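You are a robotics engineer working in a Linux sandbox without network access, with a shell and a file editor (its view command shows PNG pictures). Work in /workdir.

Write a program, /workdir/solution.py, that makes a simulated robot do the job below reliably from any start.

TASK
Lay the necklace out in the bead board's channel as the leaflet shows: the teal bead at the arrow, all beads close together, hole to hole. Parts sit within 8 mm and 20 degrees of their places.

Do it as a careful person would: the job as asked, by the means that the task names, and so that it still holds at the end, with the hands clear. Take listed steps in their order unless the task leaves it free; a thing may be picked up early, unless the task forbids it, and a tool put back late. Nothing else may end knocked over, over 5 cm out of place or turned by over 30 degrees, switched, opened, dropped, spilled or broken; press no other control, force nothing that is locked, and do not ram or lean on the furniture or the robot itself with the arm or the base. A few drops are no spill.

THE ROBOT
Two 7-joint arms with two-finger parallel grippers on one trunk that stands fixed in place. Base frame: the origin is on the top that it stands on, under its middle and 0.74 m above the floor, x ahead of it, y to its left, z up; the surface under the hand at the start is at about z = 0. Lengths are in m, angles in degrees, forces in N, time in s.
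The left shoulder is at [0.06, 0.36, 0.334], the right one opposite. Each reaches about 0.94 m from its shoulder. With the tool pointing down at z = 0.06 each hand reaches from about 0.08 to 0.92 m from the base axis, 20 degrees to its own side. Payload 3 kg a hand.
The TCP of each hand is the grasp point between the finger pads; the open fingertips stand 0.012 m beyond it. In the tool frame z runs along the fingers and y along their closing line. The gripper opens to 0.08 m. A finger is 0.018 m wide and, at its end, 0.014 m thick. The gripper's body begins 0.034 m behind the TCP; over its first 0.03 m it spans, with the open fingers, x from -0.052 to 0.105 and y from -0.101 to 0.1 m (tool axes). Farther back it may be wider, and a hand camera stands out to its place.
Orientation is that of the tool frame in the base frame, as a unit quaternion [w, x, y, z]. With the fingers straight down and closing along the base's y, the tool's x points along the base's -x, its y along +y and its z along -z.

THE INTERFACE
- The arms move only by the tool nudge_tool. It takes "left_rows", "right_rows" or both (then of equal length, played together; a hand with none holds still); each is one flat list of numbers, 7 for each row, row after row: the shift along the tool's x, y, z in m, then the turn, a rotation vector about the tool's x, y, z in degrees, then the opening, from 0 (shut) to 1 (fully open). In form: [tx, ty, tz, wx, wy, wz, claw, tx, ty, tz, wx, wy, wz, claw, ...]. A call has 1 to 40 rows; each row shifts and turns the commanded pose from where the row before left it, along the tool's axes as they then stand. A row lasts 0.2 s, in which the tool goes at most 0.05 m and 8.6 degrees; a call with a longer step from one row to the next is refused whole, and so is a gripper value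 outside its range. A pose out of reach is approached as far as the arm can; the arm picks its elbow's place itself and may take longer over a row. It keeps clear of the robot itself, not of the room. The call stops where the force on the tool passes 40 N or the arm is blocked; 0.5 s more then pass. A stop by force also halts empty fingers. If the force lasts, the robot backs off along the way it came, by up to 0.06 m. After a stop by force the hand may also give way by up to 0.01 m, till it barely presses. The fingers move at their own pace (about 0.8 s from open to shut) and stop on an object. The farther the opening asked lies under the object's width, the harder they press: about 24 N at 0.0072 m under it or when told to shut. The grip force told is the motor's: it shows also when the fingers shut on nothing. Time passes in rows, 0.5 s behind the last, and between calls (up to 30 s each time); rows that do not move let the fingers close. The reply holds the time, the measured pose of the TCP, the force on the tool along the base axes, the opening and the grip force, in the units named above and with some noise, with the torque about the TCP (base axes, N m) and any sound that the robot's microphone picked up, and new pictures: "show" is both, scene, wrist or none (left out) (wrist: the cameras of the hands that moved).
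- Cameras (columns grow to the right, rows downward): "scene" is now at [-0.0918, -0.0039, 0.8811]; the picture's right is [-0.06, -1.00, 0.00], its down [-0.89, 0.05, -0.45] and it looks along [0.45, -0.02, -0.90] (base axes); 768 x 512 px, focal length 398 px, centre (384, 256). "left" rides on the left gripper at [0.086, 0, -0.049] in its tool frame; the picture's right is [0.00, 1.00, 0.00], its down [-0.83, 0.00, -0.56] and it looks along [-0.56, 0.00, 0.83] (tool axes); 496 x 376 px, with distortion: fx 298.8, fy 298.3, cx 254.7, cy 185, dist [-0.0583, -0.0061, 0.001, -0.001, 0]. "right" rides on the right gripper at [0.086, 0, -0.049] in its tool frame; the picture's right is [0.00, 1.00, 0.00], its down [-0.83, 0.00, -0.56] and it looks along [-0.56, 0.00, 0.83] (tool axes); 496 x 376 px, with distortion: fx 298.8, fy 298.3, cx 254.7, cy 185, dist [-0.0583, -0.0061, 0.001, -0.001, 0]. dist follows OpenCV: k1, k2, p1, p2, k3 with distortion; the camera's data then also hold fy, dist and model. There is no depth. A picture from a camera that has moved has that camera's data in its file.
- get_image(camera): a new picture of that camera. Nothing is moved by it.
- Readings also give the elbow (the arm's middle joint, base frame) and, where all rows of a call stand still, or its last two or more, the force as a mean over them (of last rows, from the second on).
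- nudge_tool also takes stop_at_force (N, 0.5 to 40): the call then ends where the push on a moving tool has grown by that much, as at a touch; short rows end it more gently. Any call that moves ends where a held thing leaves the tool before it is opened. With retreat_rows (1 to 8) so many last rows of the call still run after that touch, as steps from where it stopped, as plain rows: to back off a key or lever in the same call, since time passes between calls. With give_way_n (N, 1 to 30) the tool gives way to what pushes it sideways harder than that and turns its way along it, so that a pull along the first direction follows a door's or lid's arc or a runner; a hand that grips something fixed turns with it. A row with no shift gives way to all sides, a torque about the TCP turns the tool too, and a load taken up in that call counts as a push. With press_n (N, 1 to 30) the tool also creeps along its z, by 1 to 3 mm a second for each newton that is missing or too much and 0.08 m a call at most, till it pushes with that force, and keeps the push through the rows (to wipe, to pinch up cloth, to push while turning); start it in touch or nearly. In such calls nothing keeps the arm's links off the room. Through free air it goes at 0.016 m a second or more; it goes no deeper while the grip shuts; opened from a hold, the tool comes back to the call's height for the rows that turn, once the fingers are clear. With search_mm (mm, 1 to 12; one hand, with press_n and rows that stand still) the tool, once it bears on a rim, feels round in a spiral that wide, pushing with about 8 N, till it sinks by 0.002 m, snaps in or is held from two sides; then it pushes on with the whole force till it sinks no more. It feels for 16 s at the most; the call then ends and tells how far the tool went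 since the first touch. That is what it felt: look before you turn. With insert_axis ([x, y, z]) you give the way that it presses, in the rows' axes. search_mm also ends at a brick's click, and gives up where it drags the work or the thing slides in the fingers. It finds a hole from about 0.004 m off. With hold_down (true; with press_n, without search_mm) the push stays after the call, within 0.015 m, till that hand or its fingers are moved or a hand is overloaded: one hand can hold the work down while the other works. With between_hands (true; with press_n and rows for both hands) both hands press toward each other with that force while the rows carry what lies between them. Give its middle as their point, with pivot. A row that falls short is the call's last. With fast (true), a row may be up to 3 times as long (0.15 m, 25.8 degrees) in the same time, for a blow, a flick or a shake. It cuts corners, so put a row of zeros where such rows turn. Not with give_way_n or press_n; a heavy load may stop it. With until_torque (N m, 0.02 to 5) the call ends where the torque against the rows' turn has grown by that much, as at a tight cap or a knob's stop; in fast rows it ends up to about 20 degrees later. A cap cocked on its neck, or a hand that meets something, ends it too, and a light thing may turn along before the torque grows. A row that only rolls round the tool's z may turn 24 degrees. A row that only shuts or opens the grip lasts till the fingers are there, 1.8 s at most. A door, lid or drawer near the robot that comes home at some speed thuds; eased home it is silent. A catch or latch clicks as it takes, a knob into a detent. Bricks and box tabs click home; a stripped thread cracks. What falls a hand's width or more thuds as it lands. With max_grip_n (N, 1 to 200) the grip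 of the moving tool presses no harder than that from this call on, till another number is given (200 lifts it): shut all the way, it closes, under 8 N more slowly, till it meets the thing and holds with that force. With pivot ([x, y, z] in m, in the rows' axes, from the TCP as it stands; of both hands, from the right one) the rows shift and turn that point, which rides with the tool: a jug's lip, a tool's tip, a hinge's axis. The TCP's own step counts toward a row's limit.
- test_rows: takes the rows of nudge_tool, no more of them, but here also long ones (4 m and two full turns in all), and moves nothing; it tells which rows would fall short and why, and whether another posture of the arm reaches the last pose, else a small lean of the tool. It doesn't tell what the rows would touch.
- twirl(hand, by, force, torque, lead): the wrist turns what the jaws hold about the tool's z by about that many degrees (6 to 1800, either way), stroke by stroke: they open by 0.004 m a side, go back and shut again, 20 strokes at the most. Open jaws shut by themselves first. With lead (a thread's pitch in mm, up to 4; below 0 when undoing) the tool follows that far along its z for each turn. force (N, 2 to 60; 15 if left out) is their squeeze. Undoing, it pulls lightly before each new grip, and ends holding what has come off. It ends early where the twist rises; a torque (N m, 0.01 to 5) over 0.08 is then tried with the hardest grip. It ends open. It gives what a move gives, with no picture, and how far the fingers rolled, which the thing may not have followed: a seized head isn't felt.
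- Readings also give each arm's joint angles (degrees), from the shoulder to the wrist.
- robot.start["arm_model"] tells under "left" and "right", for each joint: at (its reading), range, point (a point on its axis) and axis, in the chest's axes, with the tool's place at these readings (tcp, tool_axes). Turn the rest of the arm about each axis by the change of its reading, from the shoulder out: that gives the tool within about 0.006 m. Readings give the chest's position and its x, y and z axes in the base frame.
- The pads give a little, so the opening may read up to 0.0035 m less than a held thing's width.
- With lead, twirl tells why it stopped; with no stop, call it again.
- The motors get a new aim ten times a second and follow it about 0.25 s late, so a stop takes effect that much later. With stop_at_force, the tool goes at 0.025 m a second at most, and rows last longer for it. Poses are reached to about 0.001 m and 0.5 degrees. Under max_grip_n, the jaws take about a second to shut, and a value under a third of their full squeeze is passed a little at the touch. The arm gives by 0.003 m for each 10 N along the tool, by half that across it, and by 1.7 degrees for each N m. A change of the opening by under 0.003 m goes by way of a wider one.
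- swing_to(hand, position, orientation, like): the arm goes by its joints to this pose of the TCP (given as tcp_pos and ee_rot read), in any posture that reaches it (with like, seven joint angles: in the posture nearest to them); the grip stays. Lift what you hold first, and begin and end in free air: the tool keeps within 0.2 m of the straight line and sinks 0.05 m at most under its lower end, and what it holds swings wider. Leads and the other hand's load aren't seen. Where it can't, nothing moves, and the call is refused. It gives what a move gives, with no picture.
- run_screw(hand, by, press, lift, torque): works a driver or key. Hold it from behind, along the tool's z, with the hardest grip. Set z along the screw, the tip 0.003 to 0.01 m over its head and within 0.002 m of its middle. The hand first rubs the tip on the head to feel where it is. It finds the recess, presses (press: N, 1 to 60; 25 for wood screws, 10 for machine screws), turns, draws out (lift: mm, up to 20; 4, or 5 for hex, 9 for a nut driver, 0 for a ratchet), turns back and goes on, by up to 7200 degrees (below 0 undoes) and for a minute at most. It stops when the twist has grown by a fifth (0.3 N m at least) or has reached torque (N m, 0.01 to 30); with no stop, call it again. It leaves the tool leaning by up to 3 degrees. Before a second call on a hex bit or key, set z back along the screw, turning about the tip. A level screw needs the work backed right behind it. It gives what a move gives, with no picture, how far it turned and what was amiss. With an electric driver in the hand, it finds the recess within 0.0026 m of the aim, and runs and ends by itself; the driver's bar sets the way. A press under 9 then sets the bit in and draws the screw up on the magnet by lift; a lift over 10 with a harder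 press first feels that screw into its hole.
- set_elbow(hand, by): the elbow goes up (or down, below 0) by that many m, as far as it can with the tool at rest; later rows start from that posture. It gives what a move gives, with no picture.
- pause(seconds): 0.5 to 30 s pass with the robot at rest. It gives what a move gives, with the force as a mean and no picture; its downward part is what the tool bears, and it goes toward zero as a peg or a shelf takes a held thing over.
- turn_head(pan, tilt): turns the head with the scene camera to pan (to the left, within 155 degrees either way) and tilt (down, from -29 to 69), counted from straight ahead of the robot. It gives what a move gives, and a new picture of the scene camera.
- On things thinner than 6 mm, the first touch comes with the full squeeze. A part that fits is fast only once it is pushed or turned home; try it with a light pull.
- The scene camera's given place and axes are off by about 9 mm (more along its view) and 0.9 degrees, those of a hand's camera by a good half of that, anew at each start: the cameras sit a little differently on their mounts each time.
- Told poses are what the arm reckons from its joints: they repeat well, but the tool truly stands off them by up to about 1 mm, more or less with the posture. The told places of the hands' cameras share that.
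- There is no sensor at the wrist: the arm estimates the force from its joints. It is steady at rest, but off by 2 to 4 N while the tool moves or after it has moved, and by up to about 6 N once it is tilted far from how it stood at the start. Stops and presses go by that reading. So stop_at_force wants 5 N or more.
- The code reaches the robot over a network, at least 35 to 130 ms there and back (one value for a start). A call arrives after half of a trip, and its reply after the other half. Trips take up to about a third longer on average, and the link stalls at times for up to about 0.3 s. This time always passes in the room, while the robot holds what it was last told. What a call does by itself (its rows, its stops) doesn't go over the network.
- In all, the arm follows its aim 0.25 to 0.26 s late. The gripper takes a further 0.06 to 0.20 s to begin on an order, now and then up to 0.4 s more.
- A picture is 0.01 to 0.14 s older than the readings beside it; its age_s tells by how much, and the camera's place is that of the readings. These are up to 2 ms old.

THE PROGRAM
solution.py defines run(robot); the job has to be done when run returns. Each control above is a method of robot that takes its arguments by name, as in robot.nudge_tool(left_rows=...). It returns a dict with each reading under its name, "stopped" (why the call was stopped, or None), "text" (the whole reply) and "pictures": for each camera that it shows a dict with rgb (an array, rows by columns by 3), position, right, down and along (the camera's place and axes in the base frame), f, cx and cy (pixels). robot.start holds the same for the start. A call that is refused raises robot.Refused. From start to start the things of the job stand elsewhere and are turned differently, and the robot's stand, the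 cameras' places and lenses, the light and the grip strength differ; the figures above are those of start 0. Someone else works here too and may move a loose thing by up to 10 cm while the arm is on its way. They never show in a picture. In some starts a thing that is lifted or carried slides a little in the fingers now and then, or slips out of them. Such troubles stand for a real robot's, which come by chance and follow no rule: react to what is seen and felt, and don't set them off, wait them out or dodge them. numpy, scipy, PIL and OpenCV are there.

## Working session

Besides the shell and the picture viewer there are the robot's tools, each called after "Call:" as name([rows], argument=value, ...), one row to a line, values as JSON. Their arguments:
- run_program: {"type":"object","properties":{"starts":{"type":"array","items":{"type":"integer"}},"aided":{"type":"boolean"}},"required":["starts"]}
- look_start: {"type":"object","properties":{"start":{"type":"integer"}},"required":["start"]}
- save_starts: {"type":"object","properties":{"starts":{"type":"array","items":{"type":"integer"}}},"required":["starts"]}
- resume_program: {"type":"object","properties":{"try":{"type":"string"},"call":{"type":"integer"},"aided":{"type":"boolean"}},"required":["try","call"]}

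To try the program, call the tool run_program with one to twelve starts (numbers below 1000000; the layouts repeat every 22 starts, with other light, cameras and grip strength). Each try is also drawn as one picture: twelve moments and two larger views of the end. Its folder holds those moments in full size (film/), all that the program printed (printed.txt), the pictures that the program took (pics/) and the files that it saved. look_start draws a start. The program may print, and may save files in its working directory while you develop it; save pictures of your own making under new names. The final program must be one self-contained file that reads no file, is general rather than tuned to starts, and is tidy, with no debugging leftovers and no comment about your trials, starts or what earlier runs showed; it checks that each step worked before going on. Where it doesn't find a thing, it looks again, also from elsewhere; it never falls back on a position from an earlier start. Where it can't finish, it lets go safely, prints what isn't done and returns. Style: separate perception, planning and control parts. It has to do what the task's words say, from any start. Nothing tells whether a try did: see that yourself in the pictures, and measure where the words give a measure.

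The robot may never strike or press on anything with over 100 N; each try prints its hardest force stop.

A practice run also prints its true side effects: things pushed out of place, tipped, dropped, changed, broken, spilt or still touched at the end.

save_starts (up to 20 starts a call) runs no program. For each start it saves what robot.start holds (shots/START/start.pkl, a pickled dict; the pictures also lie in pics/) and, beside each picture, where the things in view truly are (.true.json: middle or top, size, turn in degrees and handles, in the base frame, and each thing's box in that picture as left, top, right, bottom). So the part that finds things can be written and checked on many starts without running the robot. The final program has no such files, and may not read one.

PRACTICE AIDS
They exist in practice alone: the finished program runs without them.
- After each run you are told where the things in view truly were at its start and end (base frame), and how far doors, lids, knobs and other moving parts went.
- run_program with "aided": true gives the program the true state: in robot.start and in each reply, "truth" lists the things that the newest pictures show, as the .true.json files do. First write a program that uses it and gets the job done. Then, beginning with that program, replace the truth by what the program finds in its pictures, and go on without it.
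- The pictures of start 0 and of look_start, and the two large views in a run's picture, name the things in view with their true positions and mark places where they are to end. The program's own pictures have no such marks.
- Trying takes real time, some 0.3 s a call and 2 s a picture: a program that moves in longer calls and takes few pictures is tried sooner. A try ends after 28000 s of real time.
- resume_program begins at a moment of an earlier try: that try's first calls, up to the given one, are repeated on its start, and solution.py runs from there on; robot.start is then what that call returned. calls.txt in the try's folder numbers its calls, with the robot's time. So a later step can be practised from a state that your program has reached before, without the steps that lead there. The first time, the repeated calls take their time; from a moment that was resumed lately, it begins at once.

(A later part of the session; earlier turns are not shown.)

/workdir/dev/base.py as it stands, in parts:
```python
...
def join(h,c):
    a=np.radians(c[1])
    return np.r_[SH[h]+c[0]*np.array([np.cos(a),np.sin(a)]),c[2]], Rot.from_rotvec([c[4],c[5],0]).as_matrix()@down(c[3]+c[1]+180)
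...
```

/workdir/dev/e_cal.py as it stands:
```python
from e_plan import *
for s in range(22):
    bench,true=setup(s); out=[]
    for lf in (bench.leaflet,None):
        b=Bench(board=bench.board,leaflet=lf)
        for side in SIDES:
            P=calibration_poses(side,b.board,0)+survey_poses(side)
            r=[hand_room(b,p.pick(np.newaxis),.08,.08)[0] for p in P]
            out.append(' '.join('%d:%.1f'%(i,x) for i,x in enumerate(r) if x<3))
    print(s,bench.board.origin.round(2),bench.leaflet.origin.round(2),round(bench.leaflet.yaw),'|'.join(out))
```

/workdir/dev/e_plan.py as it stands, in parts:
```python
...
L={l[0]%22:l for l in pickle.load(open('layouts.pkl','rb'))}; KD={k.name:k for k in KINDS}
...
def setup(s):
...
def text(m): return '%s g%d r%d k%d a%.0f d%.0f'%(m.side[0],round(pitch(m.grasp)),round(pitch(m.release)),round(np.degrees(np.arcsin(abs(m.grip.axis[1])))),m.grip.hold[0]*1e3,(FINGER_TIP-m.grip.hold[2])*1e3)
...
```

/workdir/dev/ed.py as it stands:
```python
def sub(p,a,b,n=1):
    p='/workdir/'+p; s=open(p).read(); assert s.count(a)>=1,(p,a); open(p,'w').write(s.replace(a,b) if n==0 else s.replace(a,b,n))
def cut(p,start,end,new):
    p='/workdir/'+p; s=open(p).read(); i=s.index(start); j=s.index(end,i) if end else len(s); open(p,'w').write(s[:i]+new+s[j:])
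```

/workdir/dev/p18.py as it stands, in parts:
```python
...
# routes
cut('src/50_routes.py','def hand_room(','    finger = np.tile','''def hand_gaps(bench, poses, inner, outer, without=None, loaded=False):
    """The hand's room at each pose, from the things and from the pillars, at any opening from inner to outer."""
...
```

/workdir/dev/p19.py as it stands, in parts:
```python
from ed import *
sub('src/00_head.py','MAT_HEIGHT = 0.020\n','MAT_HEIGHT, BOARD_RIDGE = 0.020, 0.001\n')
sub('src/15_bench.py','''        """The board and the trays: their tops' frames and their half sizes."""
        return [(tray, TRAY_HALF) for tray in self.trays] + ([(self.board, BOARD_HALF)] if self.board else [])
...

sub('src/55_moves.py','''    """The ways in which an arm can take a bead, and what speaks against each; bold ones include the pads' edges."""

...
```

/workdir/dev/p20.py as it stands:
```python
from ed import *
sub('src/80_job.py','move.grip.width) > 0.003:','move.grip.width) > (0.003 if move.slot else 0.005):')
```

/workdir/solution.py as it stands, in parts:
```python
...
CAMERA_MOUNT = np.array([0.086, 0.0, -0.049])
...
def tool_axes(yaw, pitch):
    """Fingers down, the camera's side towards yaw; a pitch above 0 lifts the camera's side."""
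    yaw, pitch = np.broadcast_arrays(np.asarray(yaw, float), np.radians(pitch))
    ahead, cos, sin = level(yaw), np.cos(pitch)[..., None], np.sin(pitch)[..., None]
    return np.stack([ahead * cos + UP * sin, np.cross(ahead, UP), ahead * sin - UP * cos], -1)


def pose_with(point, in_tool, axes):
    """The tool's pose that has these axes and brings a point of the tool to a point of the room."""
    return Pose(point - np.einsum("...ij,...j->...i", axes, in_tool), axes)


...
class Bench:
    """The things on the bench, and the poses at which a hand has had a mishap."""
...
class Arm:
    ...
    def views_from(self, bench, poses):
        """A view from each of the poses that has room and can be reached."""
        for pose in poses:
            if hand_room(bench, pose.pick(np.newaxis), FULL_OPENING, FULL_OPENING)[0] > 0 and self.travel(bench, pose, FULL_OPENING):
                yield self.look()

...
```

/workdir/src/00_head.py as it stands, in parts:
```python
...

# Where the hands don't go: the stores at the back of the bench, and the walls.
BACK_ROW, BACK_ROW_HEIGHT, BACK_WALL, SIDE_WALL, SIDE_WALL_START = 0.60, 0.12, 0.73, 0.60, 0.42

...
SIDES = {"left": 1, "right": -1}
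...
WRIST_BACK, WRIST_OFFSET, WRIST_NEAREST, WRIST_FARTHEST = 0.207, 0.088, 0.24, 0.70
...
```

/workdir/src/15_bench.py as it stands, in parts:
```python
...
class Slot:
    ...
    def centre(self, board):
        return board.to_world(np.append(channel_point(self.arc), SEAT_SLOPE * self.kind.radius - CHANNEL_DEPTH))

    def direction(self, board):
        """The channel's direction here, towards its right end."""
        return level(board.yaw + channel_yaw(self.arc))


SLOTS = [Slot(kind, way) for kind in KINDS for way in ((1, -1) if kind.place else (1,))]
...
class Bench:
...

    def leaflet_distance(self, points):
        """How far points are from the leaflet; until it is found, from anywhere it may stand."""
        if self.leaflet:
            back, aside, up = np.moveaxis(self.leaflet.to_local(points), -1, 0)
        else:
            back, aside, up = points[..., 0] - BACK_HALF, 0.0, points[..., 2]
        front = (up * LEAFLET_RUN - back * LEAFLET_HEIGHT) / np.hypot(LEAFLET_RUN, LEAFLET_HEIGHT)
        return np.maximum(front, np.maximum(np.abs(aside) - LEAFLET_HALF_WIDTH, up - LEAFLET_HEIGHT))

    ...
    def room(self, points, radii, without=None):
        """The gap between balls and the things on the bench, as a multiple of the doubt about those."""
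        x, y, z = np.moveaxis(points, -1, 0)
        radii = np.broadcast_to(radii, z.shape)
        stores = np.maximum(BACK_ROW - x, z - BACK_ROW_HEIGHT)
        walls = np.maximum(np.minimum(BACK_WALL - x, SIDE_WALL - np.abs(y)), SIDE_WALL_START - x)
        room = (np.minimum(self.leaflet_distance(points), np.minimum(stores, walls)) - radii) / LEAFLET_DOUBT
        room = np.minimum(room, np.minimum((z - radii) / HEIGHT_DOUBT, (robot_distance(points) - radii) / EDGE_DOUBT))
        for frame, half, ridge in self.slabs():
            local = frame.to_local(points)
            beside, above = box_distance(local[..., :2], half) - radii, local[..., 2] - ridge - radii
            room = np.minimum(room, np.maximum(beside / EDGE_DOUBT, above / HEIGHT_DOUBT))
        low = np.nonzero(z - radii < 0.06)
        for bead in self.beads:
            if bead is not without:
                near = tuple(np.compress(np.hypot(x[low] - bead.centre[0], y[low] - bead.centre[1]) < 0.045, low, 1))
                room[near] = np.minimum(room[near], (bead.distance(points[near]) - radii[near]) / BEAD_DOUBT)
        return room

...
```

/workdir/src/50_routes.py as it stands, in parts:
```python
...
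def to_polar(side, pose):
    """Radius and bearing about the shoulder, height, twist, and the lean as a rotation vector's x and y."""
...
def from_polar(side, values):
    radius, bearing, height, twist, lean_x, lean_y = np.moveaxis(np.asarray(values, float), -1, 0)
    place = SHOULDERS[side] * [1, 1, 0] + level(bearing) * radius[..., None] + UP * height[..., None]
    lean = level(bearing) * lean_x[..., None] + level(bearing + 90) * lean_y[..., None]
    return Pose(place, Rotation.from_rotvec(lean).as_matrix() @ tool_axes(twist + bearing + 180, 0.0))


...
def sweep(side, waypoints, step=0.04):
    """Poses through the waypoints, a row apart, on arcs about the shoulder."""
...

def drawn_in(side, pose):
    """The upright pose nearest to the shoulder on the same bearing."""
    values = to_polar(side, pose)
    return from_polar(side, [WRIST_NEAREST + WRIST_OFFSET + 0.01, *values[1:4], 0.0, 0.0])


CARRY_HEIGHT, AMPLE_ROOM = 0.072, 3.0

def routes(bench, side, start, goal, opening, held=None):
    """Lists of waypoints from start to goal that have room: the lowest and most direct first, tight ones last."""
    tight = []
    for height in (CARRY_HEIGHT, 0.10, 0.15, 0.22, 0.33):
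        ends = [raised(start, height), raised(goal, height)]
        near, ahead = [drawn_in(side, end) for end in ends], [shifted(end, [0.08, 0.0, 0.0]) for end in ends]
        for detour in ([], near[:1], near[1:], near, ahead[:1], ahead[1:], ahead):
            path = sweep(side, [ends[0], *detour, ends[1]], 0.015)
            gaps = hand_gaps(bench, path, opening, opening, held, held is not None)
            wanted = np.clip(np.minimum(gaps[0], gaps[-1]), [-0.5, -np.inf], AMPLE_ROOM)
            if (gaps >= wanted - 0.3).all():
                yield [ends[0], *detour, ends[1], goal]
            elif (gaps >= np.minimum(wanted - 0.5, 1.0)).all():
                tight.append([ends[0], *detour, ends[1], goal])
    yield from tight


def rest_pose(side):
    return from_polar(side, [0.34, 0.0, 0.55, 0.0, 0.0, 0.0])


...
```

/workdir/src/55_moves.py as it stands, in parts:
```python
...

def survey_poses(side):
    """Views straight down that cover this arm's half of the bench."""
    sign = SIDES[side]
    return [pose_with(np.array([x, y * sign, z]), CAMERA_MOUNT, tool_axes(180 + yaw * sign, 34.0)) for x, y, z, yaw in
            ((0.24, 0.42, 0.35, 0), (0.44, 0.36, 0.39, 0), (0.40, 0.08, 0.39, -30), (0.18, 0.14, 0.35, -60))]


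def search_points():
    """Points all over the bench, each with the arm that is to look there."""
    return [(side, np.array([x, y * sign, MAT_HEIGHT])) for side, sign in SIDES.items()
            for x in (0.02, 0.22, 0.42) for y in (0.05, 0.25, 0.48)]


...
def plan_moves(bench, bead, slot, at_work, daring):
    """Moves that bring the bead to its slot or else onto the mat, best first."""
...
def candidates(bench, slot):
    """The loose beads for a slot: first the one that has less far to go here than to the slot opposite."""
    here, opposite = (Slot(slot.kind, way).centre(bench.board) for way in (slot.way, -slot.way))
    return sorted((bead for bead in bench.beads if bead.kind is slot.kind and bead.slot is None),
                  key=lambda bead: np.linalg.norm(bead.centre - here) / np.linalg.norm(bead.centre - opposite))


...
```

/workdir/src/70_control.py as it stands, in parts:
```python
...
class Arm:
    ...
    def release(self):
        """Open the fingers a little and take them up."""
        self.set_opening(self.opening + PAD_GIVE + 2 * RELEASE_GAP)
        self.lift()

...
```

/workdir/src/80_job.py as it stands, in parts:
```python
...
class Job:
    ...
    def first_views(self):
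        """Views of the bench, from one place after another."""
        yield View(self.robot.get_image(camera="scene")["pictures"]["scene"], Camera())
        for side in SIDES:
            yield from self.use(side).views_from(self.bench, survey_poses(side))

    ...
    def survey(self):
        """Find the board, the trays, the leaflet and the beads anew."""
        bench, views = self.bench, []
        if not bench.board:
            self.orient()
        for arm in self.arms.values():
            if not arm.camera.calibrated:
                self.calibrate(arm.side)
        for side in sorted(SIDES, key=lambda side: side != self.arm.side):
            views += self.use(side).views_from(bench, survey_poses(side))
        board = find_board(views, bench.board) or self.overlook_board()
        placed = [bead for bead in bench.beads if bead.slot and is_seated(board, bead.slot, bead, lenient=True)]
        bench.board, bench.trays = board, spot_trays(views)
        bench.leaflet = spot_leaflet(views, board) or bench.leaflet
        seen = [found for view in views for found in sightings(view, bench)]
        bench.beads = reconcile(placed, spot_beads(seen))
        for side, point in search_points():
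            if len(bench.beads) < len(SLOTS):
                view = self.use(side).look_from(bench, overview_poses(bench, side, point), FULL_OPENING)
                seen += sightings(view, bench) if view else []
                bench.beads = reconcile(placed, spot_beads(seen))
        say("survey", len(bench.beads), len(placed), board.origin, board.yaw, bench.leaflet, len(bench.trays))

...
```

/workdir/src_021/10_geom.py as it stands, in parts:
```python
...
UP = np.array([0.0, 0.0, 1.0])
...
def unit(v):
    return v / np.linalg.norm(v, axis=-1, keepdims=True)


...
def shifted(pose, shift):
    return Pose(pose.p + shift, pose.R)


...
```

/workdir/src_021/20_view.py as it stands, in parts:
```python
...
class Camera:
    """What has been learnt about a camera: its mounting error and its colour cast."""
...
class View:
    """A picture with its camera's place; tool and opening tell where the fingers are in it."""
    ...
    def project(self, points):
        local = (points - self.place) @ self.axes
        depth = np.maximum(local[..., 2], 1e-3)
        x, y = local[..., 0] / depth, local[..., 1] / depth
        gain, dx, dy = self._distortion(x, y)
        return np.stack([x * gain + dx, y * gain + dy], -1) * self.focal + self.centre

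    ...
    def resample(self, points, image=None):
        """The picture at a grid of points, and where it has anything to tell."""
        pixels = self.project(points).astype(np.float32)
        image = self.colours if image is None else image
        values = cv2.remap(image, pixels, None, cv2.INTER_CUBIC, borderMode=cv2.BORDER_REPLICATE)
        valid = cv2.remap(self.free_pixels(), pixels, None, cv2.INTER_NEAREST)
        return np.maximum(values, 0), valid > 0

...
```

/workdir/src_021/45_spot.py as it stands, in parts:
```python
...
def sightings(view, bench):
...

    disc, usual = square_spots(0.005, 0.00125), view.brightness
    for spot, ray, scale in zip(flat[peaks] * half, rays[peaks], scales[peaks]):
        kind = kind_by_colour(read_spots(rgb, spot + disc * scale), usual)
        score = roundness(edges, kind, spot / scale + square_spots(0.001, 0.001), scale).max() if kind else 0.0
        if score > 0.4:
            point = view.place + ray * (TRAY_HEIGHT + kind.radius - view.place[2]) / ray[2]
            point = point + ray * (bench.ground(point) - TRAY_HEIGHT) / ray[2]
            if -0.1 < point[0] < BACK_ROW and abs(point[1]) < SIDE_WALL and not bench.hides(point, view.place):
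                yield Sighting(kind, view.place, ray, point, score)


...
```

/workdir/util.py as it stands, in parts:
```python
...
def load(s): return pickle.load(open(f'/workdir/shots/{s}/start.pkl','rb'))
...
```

```bash
cd /workdir/dev; cat > p21.py <<'EOF'
from ed import *
cut('src/50_routes.py','def drawn_in(','CARRY_HEIGHT, AMPLE','''def byways(side, pose):
    """Lists of waypoints to go by next to a pose: none, upright and drawn in, farther ahead, or before the shoulder."""
    radius, bearing, height, twist, *lean = to_polar(side, pose)
    return [[], [from_polar(side, [WRIST_NEAREST + WRIST_OFFSET + 0.01, bearing, height, twist, 0.0, 0.0])],
            [shifted(pose, [0.08, 0.0, 0.0])], [from_polar(side, [radius + 0.02, 0.0, height, twist, *lean])]]


''')
cut('src/50_routes.py','        near, ahead = ','            path = sweep(side','''        for detour in sorted((out + back for out in byways(side, ends[0]) for back in byways(side, ends[1])), key=len):
''')
EOF
python p21.py; sed -n '/^def routes/,/^def rest_pose/p' ../src/50_routes.py; cat > e_routes.py <<'EOF'
from e_plan import *
for s in map(int,sys.argv[1:]):
    bench,true=setup(s); out=[]; t0=time.time(); side='left'; aim={sd:rest_pose(sd) for sd in SIDES}
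    for slot in SLOTS:
        b=candidates(bench,slot)[0]; name=slot.kind.name
        b.centre,b.axis=true[b]
        for hop in range(3):
            n=0; m=None
            for mv in plan_moves(bench,b,slot,side,False):
                over=shifted(mv.grasp,UP*.04)
                a=aim[side] if mv.side==side else rest_pose(mv.side)
                if next(routes(bench,mv.side,a,over,mv.opening),None) and next(routes(bench,mv.side,over,shifted(mv.release,UP*.04),mv.grip.width,b),None): m=mv; break
                n+=1
            if n or m is None: out.append('%s refused %d %s'%(name,n,m and text(m)))
            if m is None: break
            side=m.side; aim[side]=shifted(m.release,UP*.04)
            b.centre=m.release.p+m.release.R@m.grip.hold; b.axis=unit(m.release.R@m.grip.axis*[1,1,0])
            if m.slot: break
        b.centre,b.axis,b.slot=slot.centre(bench.board),slot.direction(bench.board),slot
    print(s,'; '.join(out),round(time.time()-t0),flush=True)
EOF
(python e_routes.py 0 14 9 1 2 3 4 5 6 7 8 > /tmp/a.txt & python e_routes.py 10 11 12 13 15 16 17 18 19 20 21 > /tmp/b.txt; wait; cat /tmp/a.txt /tmp/b.txt)
```

```text
def routes(bench, side, start, goal, opening, held=None):
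    """Lists of waypoints from start to goal that have room: the lowest and most direct first, tight ones last."""
    tight = []
    for height in (CARRY_HEIGHT, 0.10, 0.15, 0.22, 0.33):
        ends = [raised(start, height), raised(goal, height)]
        for detour in sorted((out + back for out in byways(side, ends[0]) for back in byways(side, ends[1])), key=len):
            path = sweep(side, [ends[0], *detour, ends[1]], 0.015)
            gaps = hand_gaps(bench, path, opening, opening, held, held is not None)
            wanted = np.clip(np.minimum(gaps[0], gaps[-1]), [-0.5, -np.inf], AMPLE_ROOM)
            if (gaps >= wanted - 0.3).all():
                yield [ends[0], *detour, ends[1], goal]
            elif (gaps >= np.minimum(wanted - 0.5, 1.0)).all():
                tight.append([ends[0], *detour, ends[1], goal])
    yield from tight


def rest_pose(side):
0 purple refused 9 r g20 r5 k90 a-3 d6 19
14 red refused 0 None 16
9  19
1  6
2  25
3  8
4  13
5  19
6  15
7 purple refused 8 l g40 r20 k60 a-3 d4 19
8  13
10 red refused 25 None 23
11 orange refused 22 l g20 r5 k80 a-5 d3; purple refused 14 l g45 r10 k70 a-8 d1 24
12  10
13 orange refused 7 l g25 r10 k90 a-5 d3 13
15  15
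16  10
17 orange refused 18 l g25 r5 k90 a-3 d6 22
18  8
19  11
20 red refused 12 r g40 r-35 k0 a0 d6; green refused 2 r g53 r40 k10 a-8 d3; purple refused 15 r g15 r5 k70 a0 d4 30
21  18
```

```bash
cd /workdir/dev; cat > e_wall.py <<'EOF'
from lib import *
ims=[]
for s in map(int,sys.argv[1:]):
    st=pickle.load(open(f'../shots/{s}/start.pkl','rb')); p=st['pictures']['scene']; v=View(p,Camera()); im=cv2.resize(np.ascontiguousarray(v.rgb[...,::-1]),None,fx=1,fy=1)
    for sg in (1,-1):
        for pts in ([[.42,.6*sg,0],[.42,.6*sg,.3]],[[.42,.6*sg,0],[.73,.6*sg,0]],[[.73,.6*sg,0],[.73,0,0]]):
            q=v.project(np.array(pts)).astype(int); cv2.line(im,tuple(map(int,q[0])),tuple(map(int,q[1])),(0,0,255),1)
    ims.append(im[:400])
cv2.imwrite('../v/wall.png',np.vstack([np.hstack(ims[i:i+2]) for i in range(0,len(ims),2)]))
EOF
python e_wall.py 10 11 14 20 32 17
```

```text
(no output)
```

View /workdir/v/wall.png

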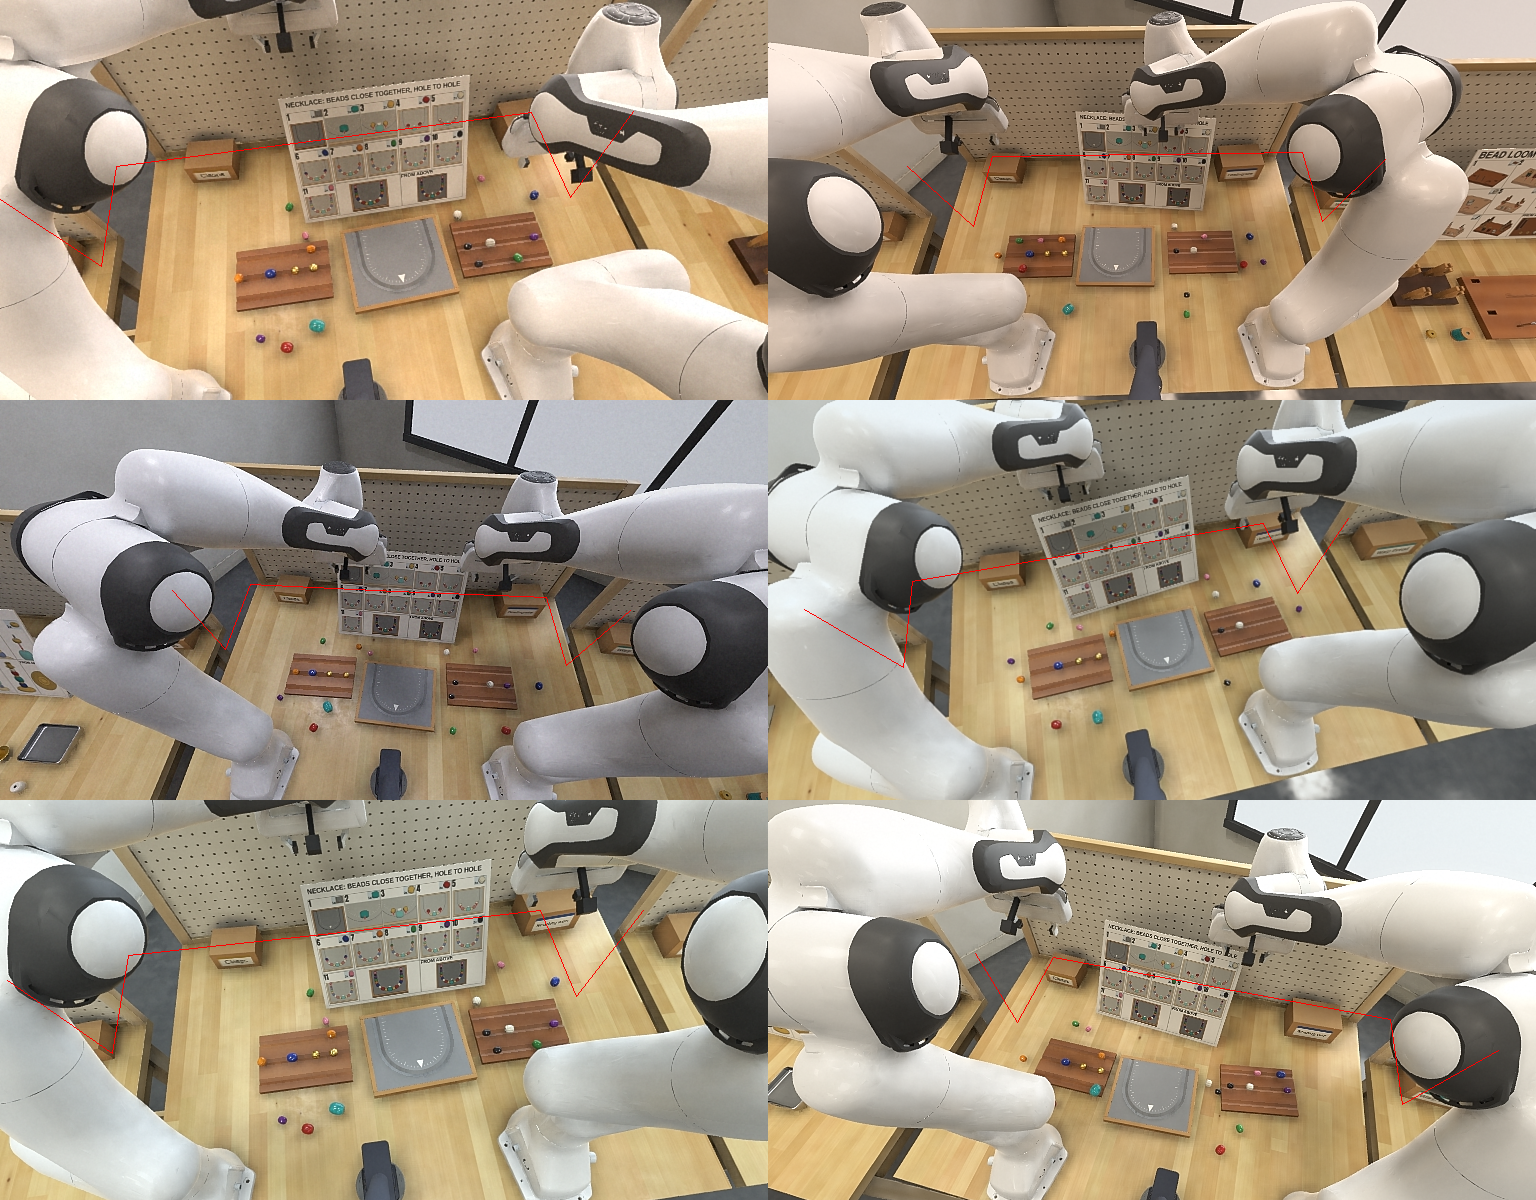

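```bash
cd /workdir/dev; cat > e_wall2.py <<'EOF'
from e_plan import *
ims=[]
for s in map(int,sys.argv[1:]):
    st=pickle.load(open(f'../shots/{s}/start.pkl','rb')); p=st['pictures']['scene']; v=View(p,Camera())
    ys=np.arange(.95,-.95,-.0025); xs=np.arange(.85,.1,-.0025); Y,X=np.meshgrid(ys,xs)
    im=v.resample(np.stack([X,Y,0*X],-1))[0][...,::-1].clip(0,255).astype(np.uint8).copy()
    for y in (-.8,-.7,-.6,-.5,.5,.6,.7,.8): c=int((.95-y)/.0025); cv2.line(im,(c,0),(c,300),(0,0,255) if abs(y)==.6 else (255,255,0),1)
    for x in (.3,.4,.5,.6,.7):
        r=int((.85-x)/.0025)
        for a,b in ((0,190),(570,760)): cv2.line(im,(a,r),(b,r),(0,0,255) if x==.5 else (255,255,0),1)
    b=L[s%22][1]
    cv2.putText(im,'%d trays %s lf %.2f'%(s,[round(t.origin[1],2) for t in b.trays],b.leaflet.origin[1]),(230,20),0,.5,(0,0,255),2)
    ims.append(im)
cv2.imwrite('../v/wall.png',np.vstack([np.hstack(ims[i:i+2]) for i in range(0,len(ims),2)]))
EOF
python e_wall2.py 32 11 14 20 39 13 0 9; python - <<'EOF'
from e_plan import *
for s in range(22):
    b=L[s][1]; print(s,[t.origin[:2].round(2).tolist() for t in b.trays], 'mean %.2f'%np.mean([t.origin[1] for t in b.trays]),'board %.2f leaflet %.2f'%(b.board.origin[1],b.leaflet.origin[1]), 'beads y %.2f %.2f'%(min(c[1] for n,c in L[s][2]),max(c[1] for n,c in L[s][2])))
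EOF
```

```text
0 [[0.27, -0.33], [0.27, 0.19]] mean -0.07 board -0.07 leaflet -0.08 beads y -0.47 0.32
1 [[0.32, 0.34], [0.23, -0.23]] mean 0.06 board 0.08 leaflet -0.03 beads y -0.31 0.48
2 [[0.32, 0.24], [0.32, -0.28]] mean -0.02 board -0.02 leaflet -0.09 beads y -0.42 0.37
3 [[0.32, 0.24], [0.32, -0.28]] mean -0.02 board -0.02 leaflet -0.11 beads y -0.37 0.38
4 [[0.27, 0.24], [0.27, -0.28]] mean -0.02 board -0.02 leaflet 0.00 beads y -0.43 0.41
5 [[0.28, 0.31], [0.32, -0.23]] mean 0.04 board 0.03 leaflet 0.04 beads y -0.40 0.39
6 [[0.35, 0.24], [0.32, -0.28]] mean -0.02 board -0.04 leaflet -0.02 beads y -0.46 0.38
7 [[0.32, 0.34], [0.32, -0.18]] mean 0.08 board 0.08 leaflet 0.02 beads y -0.35 0.46
8 [[0.32, 0.24], [0.34, -0.28]] mean -0.02 board -0.01 leaflet -0.07 beads y -0.35 0.44
9 [[0.36, -0.37], [0.38, 0.2]] mean -0.09 board -0.07 leaflet -0.09 beads y -0.51 0.32
10 [[0.32, 0.15], [0.32, -0.38]] mean -0.12 board -0.13 leaflet -0.12 beads y -0.51 0.25
11 [[0.32, 0.34], [0.32, -0.18]] mean 0.08 board 0.09 leaflet 0.00 beads y -0.38 0.48
12 [[0.32, -0.28], [0.32, 0.25]] mean -0.02 board -0.04 leaflet -0.02 beads y -0.43 0.40
13 [[0.29, 0.39], [0.32, -0.19]] mean 0.10 board 0.07 leaflet 0.13 beads y -0.27 0.47
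14 [[0.32, 0.25], [0.32, -0.28]] mean -0.02 board -0.01 leaflet 0.00 beads y -0.48 0.36
15 [[0.33, 0.24], [0.27, -0.31]] mean -0.04 board -0.03 leaflet 0.08 beads y -0.42 0.39
16 [[0.32, 0.25], [0.32, -0.28]] mean -0.02 board -0.01 leaflet 0.07 beads y -0.46 0.35
17 [[0.32, 0.34], [0.39, -0.21]] mean 0.07 board 0.09 leaflet 0.14 beads y -0.29 0.51
18 [[0.32, 0.24], [0.32, -0.28]] mean -0.02 board -0.01 leaflet -0.06 beads y -0.44 0.43
19 [[0.32, 0.24], [0.34, -0.27]] mean -0.01 board -0.02 leaflet 0.07 beads y -0.44 0.38
20 [[0.32, 0.15], [0.33, -0.38]] mean -0.12 board -0.12 leaflet -0.08 beads y -0.55 0.31
21 [[0.34, 0.24], [0.32, -0.28]] mean -0.02 board -0.03 leaflet -0.12 beads y -0.45 0.41
```

View /workdir/v/wall.png

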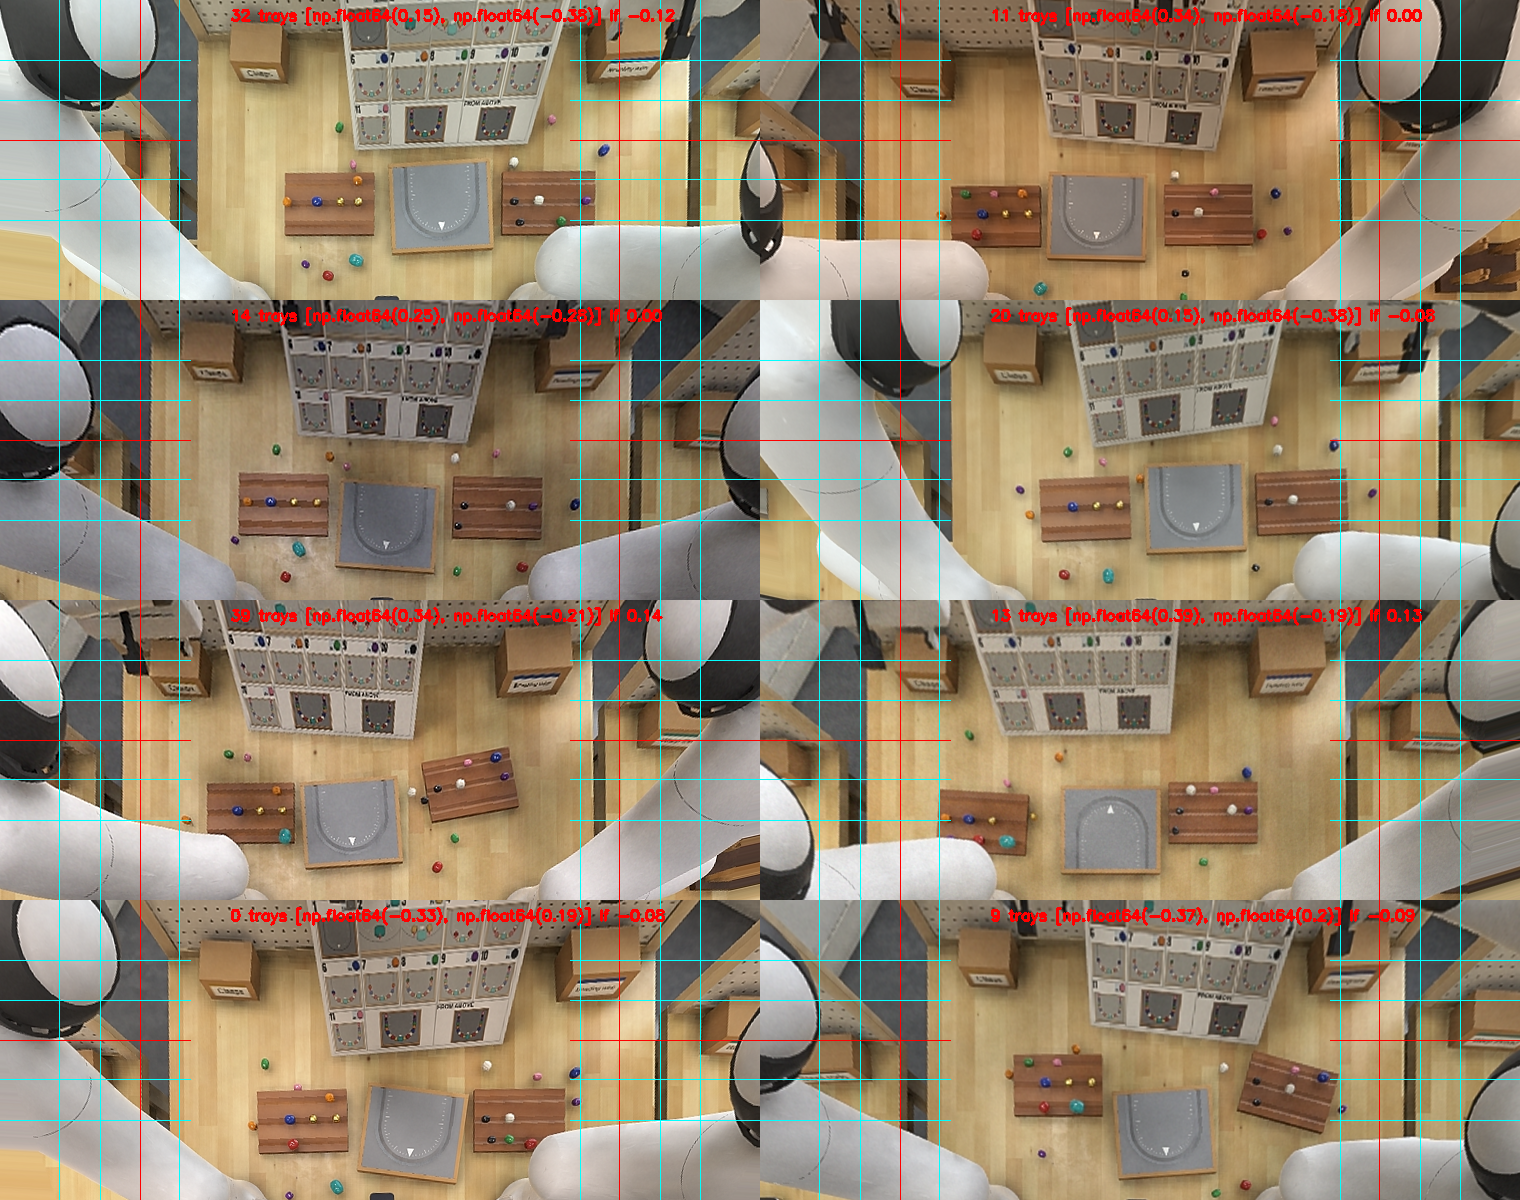

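```bash
cd /workdir/dev; cat > p22.py <<'EOF'
from ed import *
sub('src/00_head.py','''# Where the hands don't go: the stores at the back of the bench, and the walls.
BACK_ROW, BACK_ROW_HEIGHT, BACK_WALL, SIDE_WALL, SIDE_WALL_START = 0.60, 0.12, 0.73, 0.60, 0.42''',
'''# Where the hands don't go: the stores at the back of the bench, its back wall, and those of the benches beside it.
BACK_ROW, BACK_ROW_HEIGHT, BACK_WALL, SIDE_WALL_START = 0.60, 0.12, 0.73, 0.41
BENCH_HALF_WIDTH = 0.61''')
sub('src/15_bench.py','''    def leaflet_distance(self, points):''','''    def inside_ends(self, y):
        """How far inside the bench's two ends a place is; the board stands about midway between them."""
        return BENCH_HALF_WIDTH - (np.abs(y - self.board.origin[1]) if self.board else np.abs(y) + 0.1)

    def leaflet_distance(self, points):''')
sub('src/15_bench.py','SIDE_WALL - np.abs(y))','self.inside_ends(y))')
sub('src/45_spot.py','abs(point[1]) < SIDE_WALL and','bench.inside_ends(point[1]) > 0 and')
EOF
python p22.py; grep -n "SIDE_WALL" ../src/*.py | cut -c1-150; python e_cal.py | grep -v "|||$"; (python e_routes.py 0 9 1 2 3 4 5 6 7 8 > /tmp/a.txt & python e_routes.py 10 11 12 13 15 16 17 18 19 20 21 > /tmp/b.txt; wait; cat /tmp/a.txt /tmp/b.txt)
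```

```text
../src/00_head.py:52:BACK_ROW, BACK_ROW_HEIGHT, BACK_WALL, SIDE_WALL_START = 0.60, 0.12, 0.73, 0.41
../src/15_bench.py:112:        walls = np.maximum(np.minimum(BACK_WALL - x, self.inside_ends(y)), SIDE_WALL_START - x)
10 [ 0.31 -0.13  0.02] [ 0.46 -0.12  0.  ] 2 5:-2.6||5:-2.6|
20 [ 0.31 -0.12  0.02] [ 0.49 -0.08  0.  ] 7 5:-1.5||5:-1.5|
0  16
9  21
1  6
2  23
3  6
4  8
5  19
6  13
7  15
8  16
10  14
11  9
12  10
13  10
15  15
16  10
17  14
18  8
19  11
20  20
21  19
```

```bash
cd /workdir/dev; cat > p23.py <<'EOF'
from ed import *
cut('src/55_moves.py','def survey_poses(side):','def search_points','''def survey_poses(bench, side):
    """Views straight down that cover this arm's part of the bench."""
    sign = SIDES[side]
    spread = sign * (1 + bench.inside_ends(0.0) / BENCH_HALF_WIDTH) / 2
    return [pose_with(np.array([x, y * spread, z]), CAMERA_MOUNT, tool_axes(180 + yaw * sign, 34.0)) for x, y, z, yaw in
            ((0.24, 0.42, 0.35, 0), (0.44, 0.36, 0.39, 0), (0.40, 0.08, 0.39, -30), (0.18, 0.14, 0.35, -60))]


''')
sub('src/55_moves.py','spread = sign * (1 + bench.inside_ends(0.0) / BENCH_HALF_WIDTH) / 2','spread = sign * (0.5 + (0.3 + bench.inside_ends(0.3 * sign)) / (2 * BENCH_HALF_WIDTH))')
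sub('src/80_job.py','views_from(self.bench, survey_poses(side))','views_from(self.bench, survey_poses(self.bench, side))')
sub('src/80_job.py','views_from(bench, survey_poses(side))','views_from(bench, survey_poses(bench, side))')
sub('dev/e_cal.py','survey_poses(side)','survey_poses(b,side)')
EOF
python p23.py; python e_cal.py | grep -v "|||$"; python - <<'EOF'
from e_plan import *
for s in (10,13,14):
    b=L[s][1]
    for sd in SIDES: print(s,sd,[round(float((p.p+p.R@CAMERA_MOUNT)[1]),3) for p in survey_poses(b,sd)])
print([round(float((p.p+p.R@CAMERA_MOUNT)[1]),3) for p in survey_poses(Bench(),'left')])
EOF
cd ..; cat src/*.py dev/shim.py > solution.py
```

```text
10 left [0.377, 0.323, 0.072, 0.126]
10 right [-0.463, -0.397, -0.088, -0.154]
13 left [0.444, 0.38, 0.085, 0.148]
13 right [-0.396, -0.34, -0.075, -0.132]
14 left [0.416, 0.357, 0.079, 0.139]
14 right [-0.424, -0.363, -0.081, -0.141]
[0.386, 0.33, 0.073, 0.129]
```

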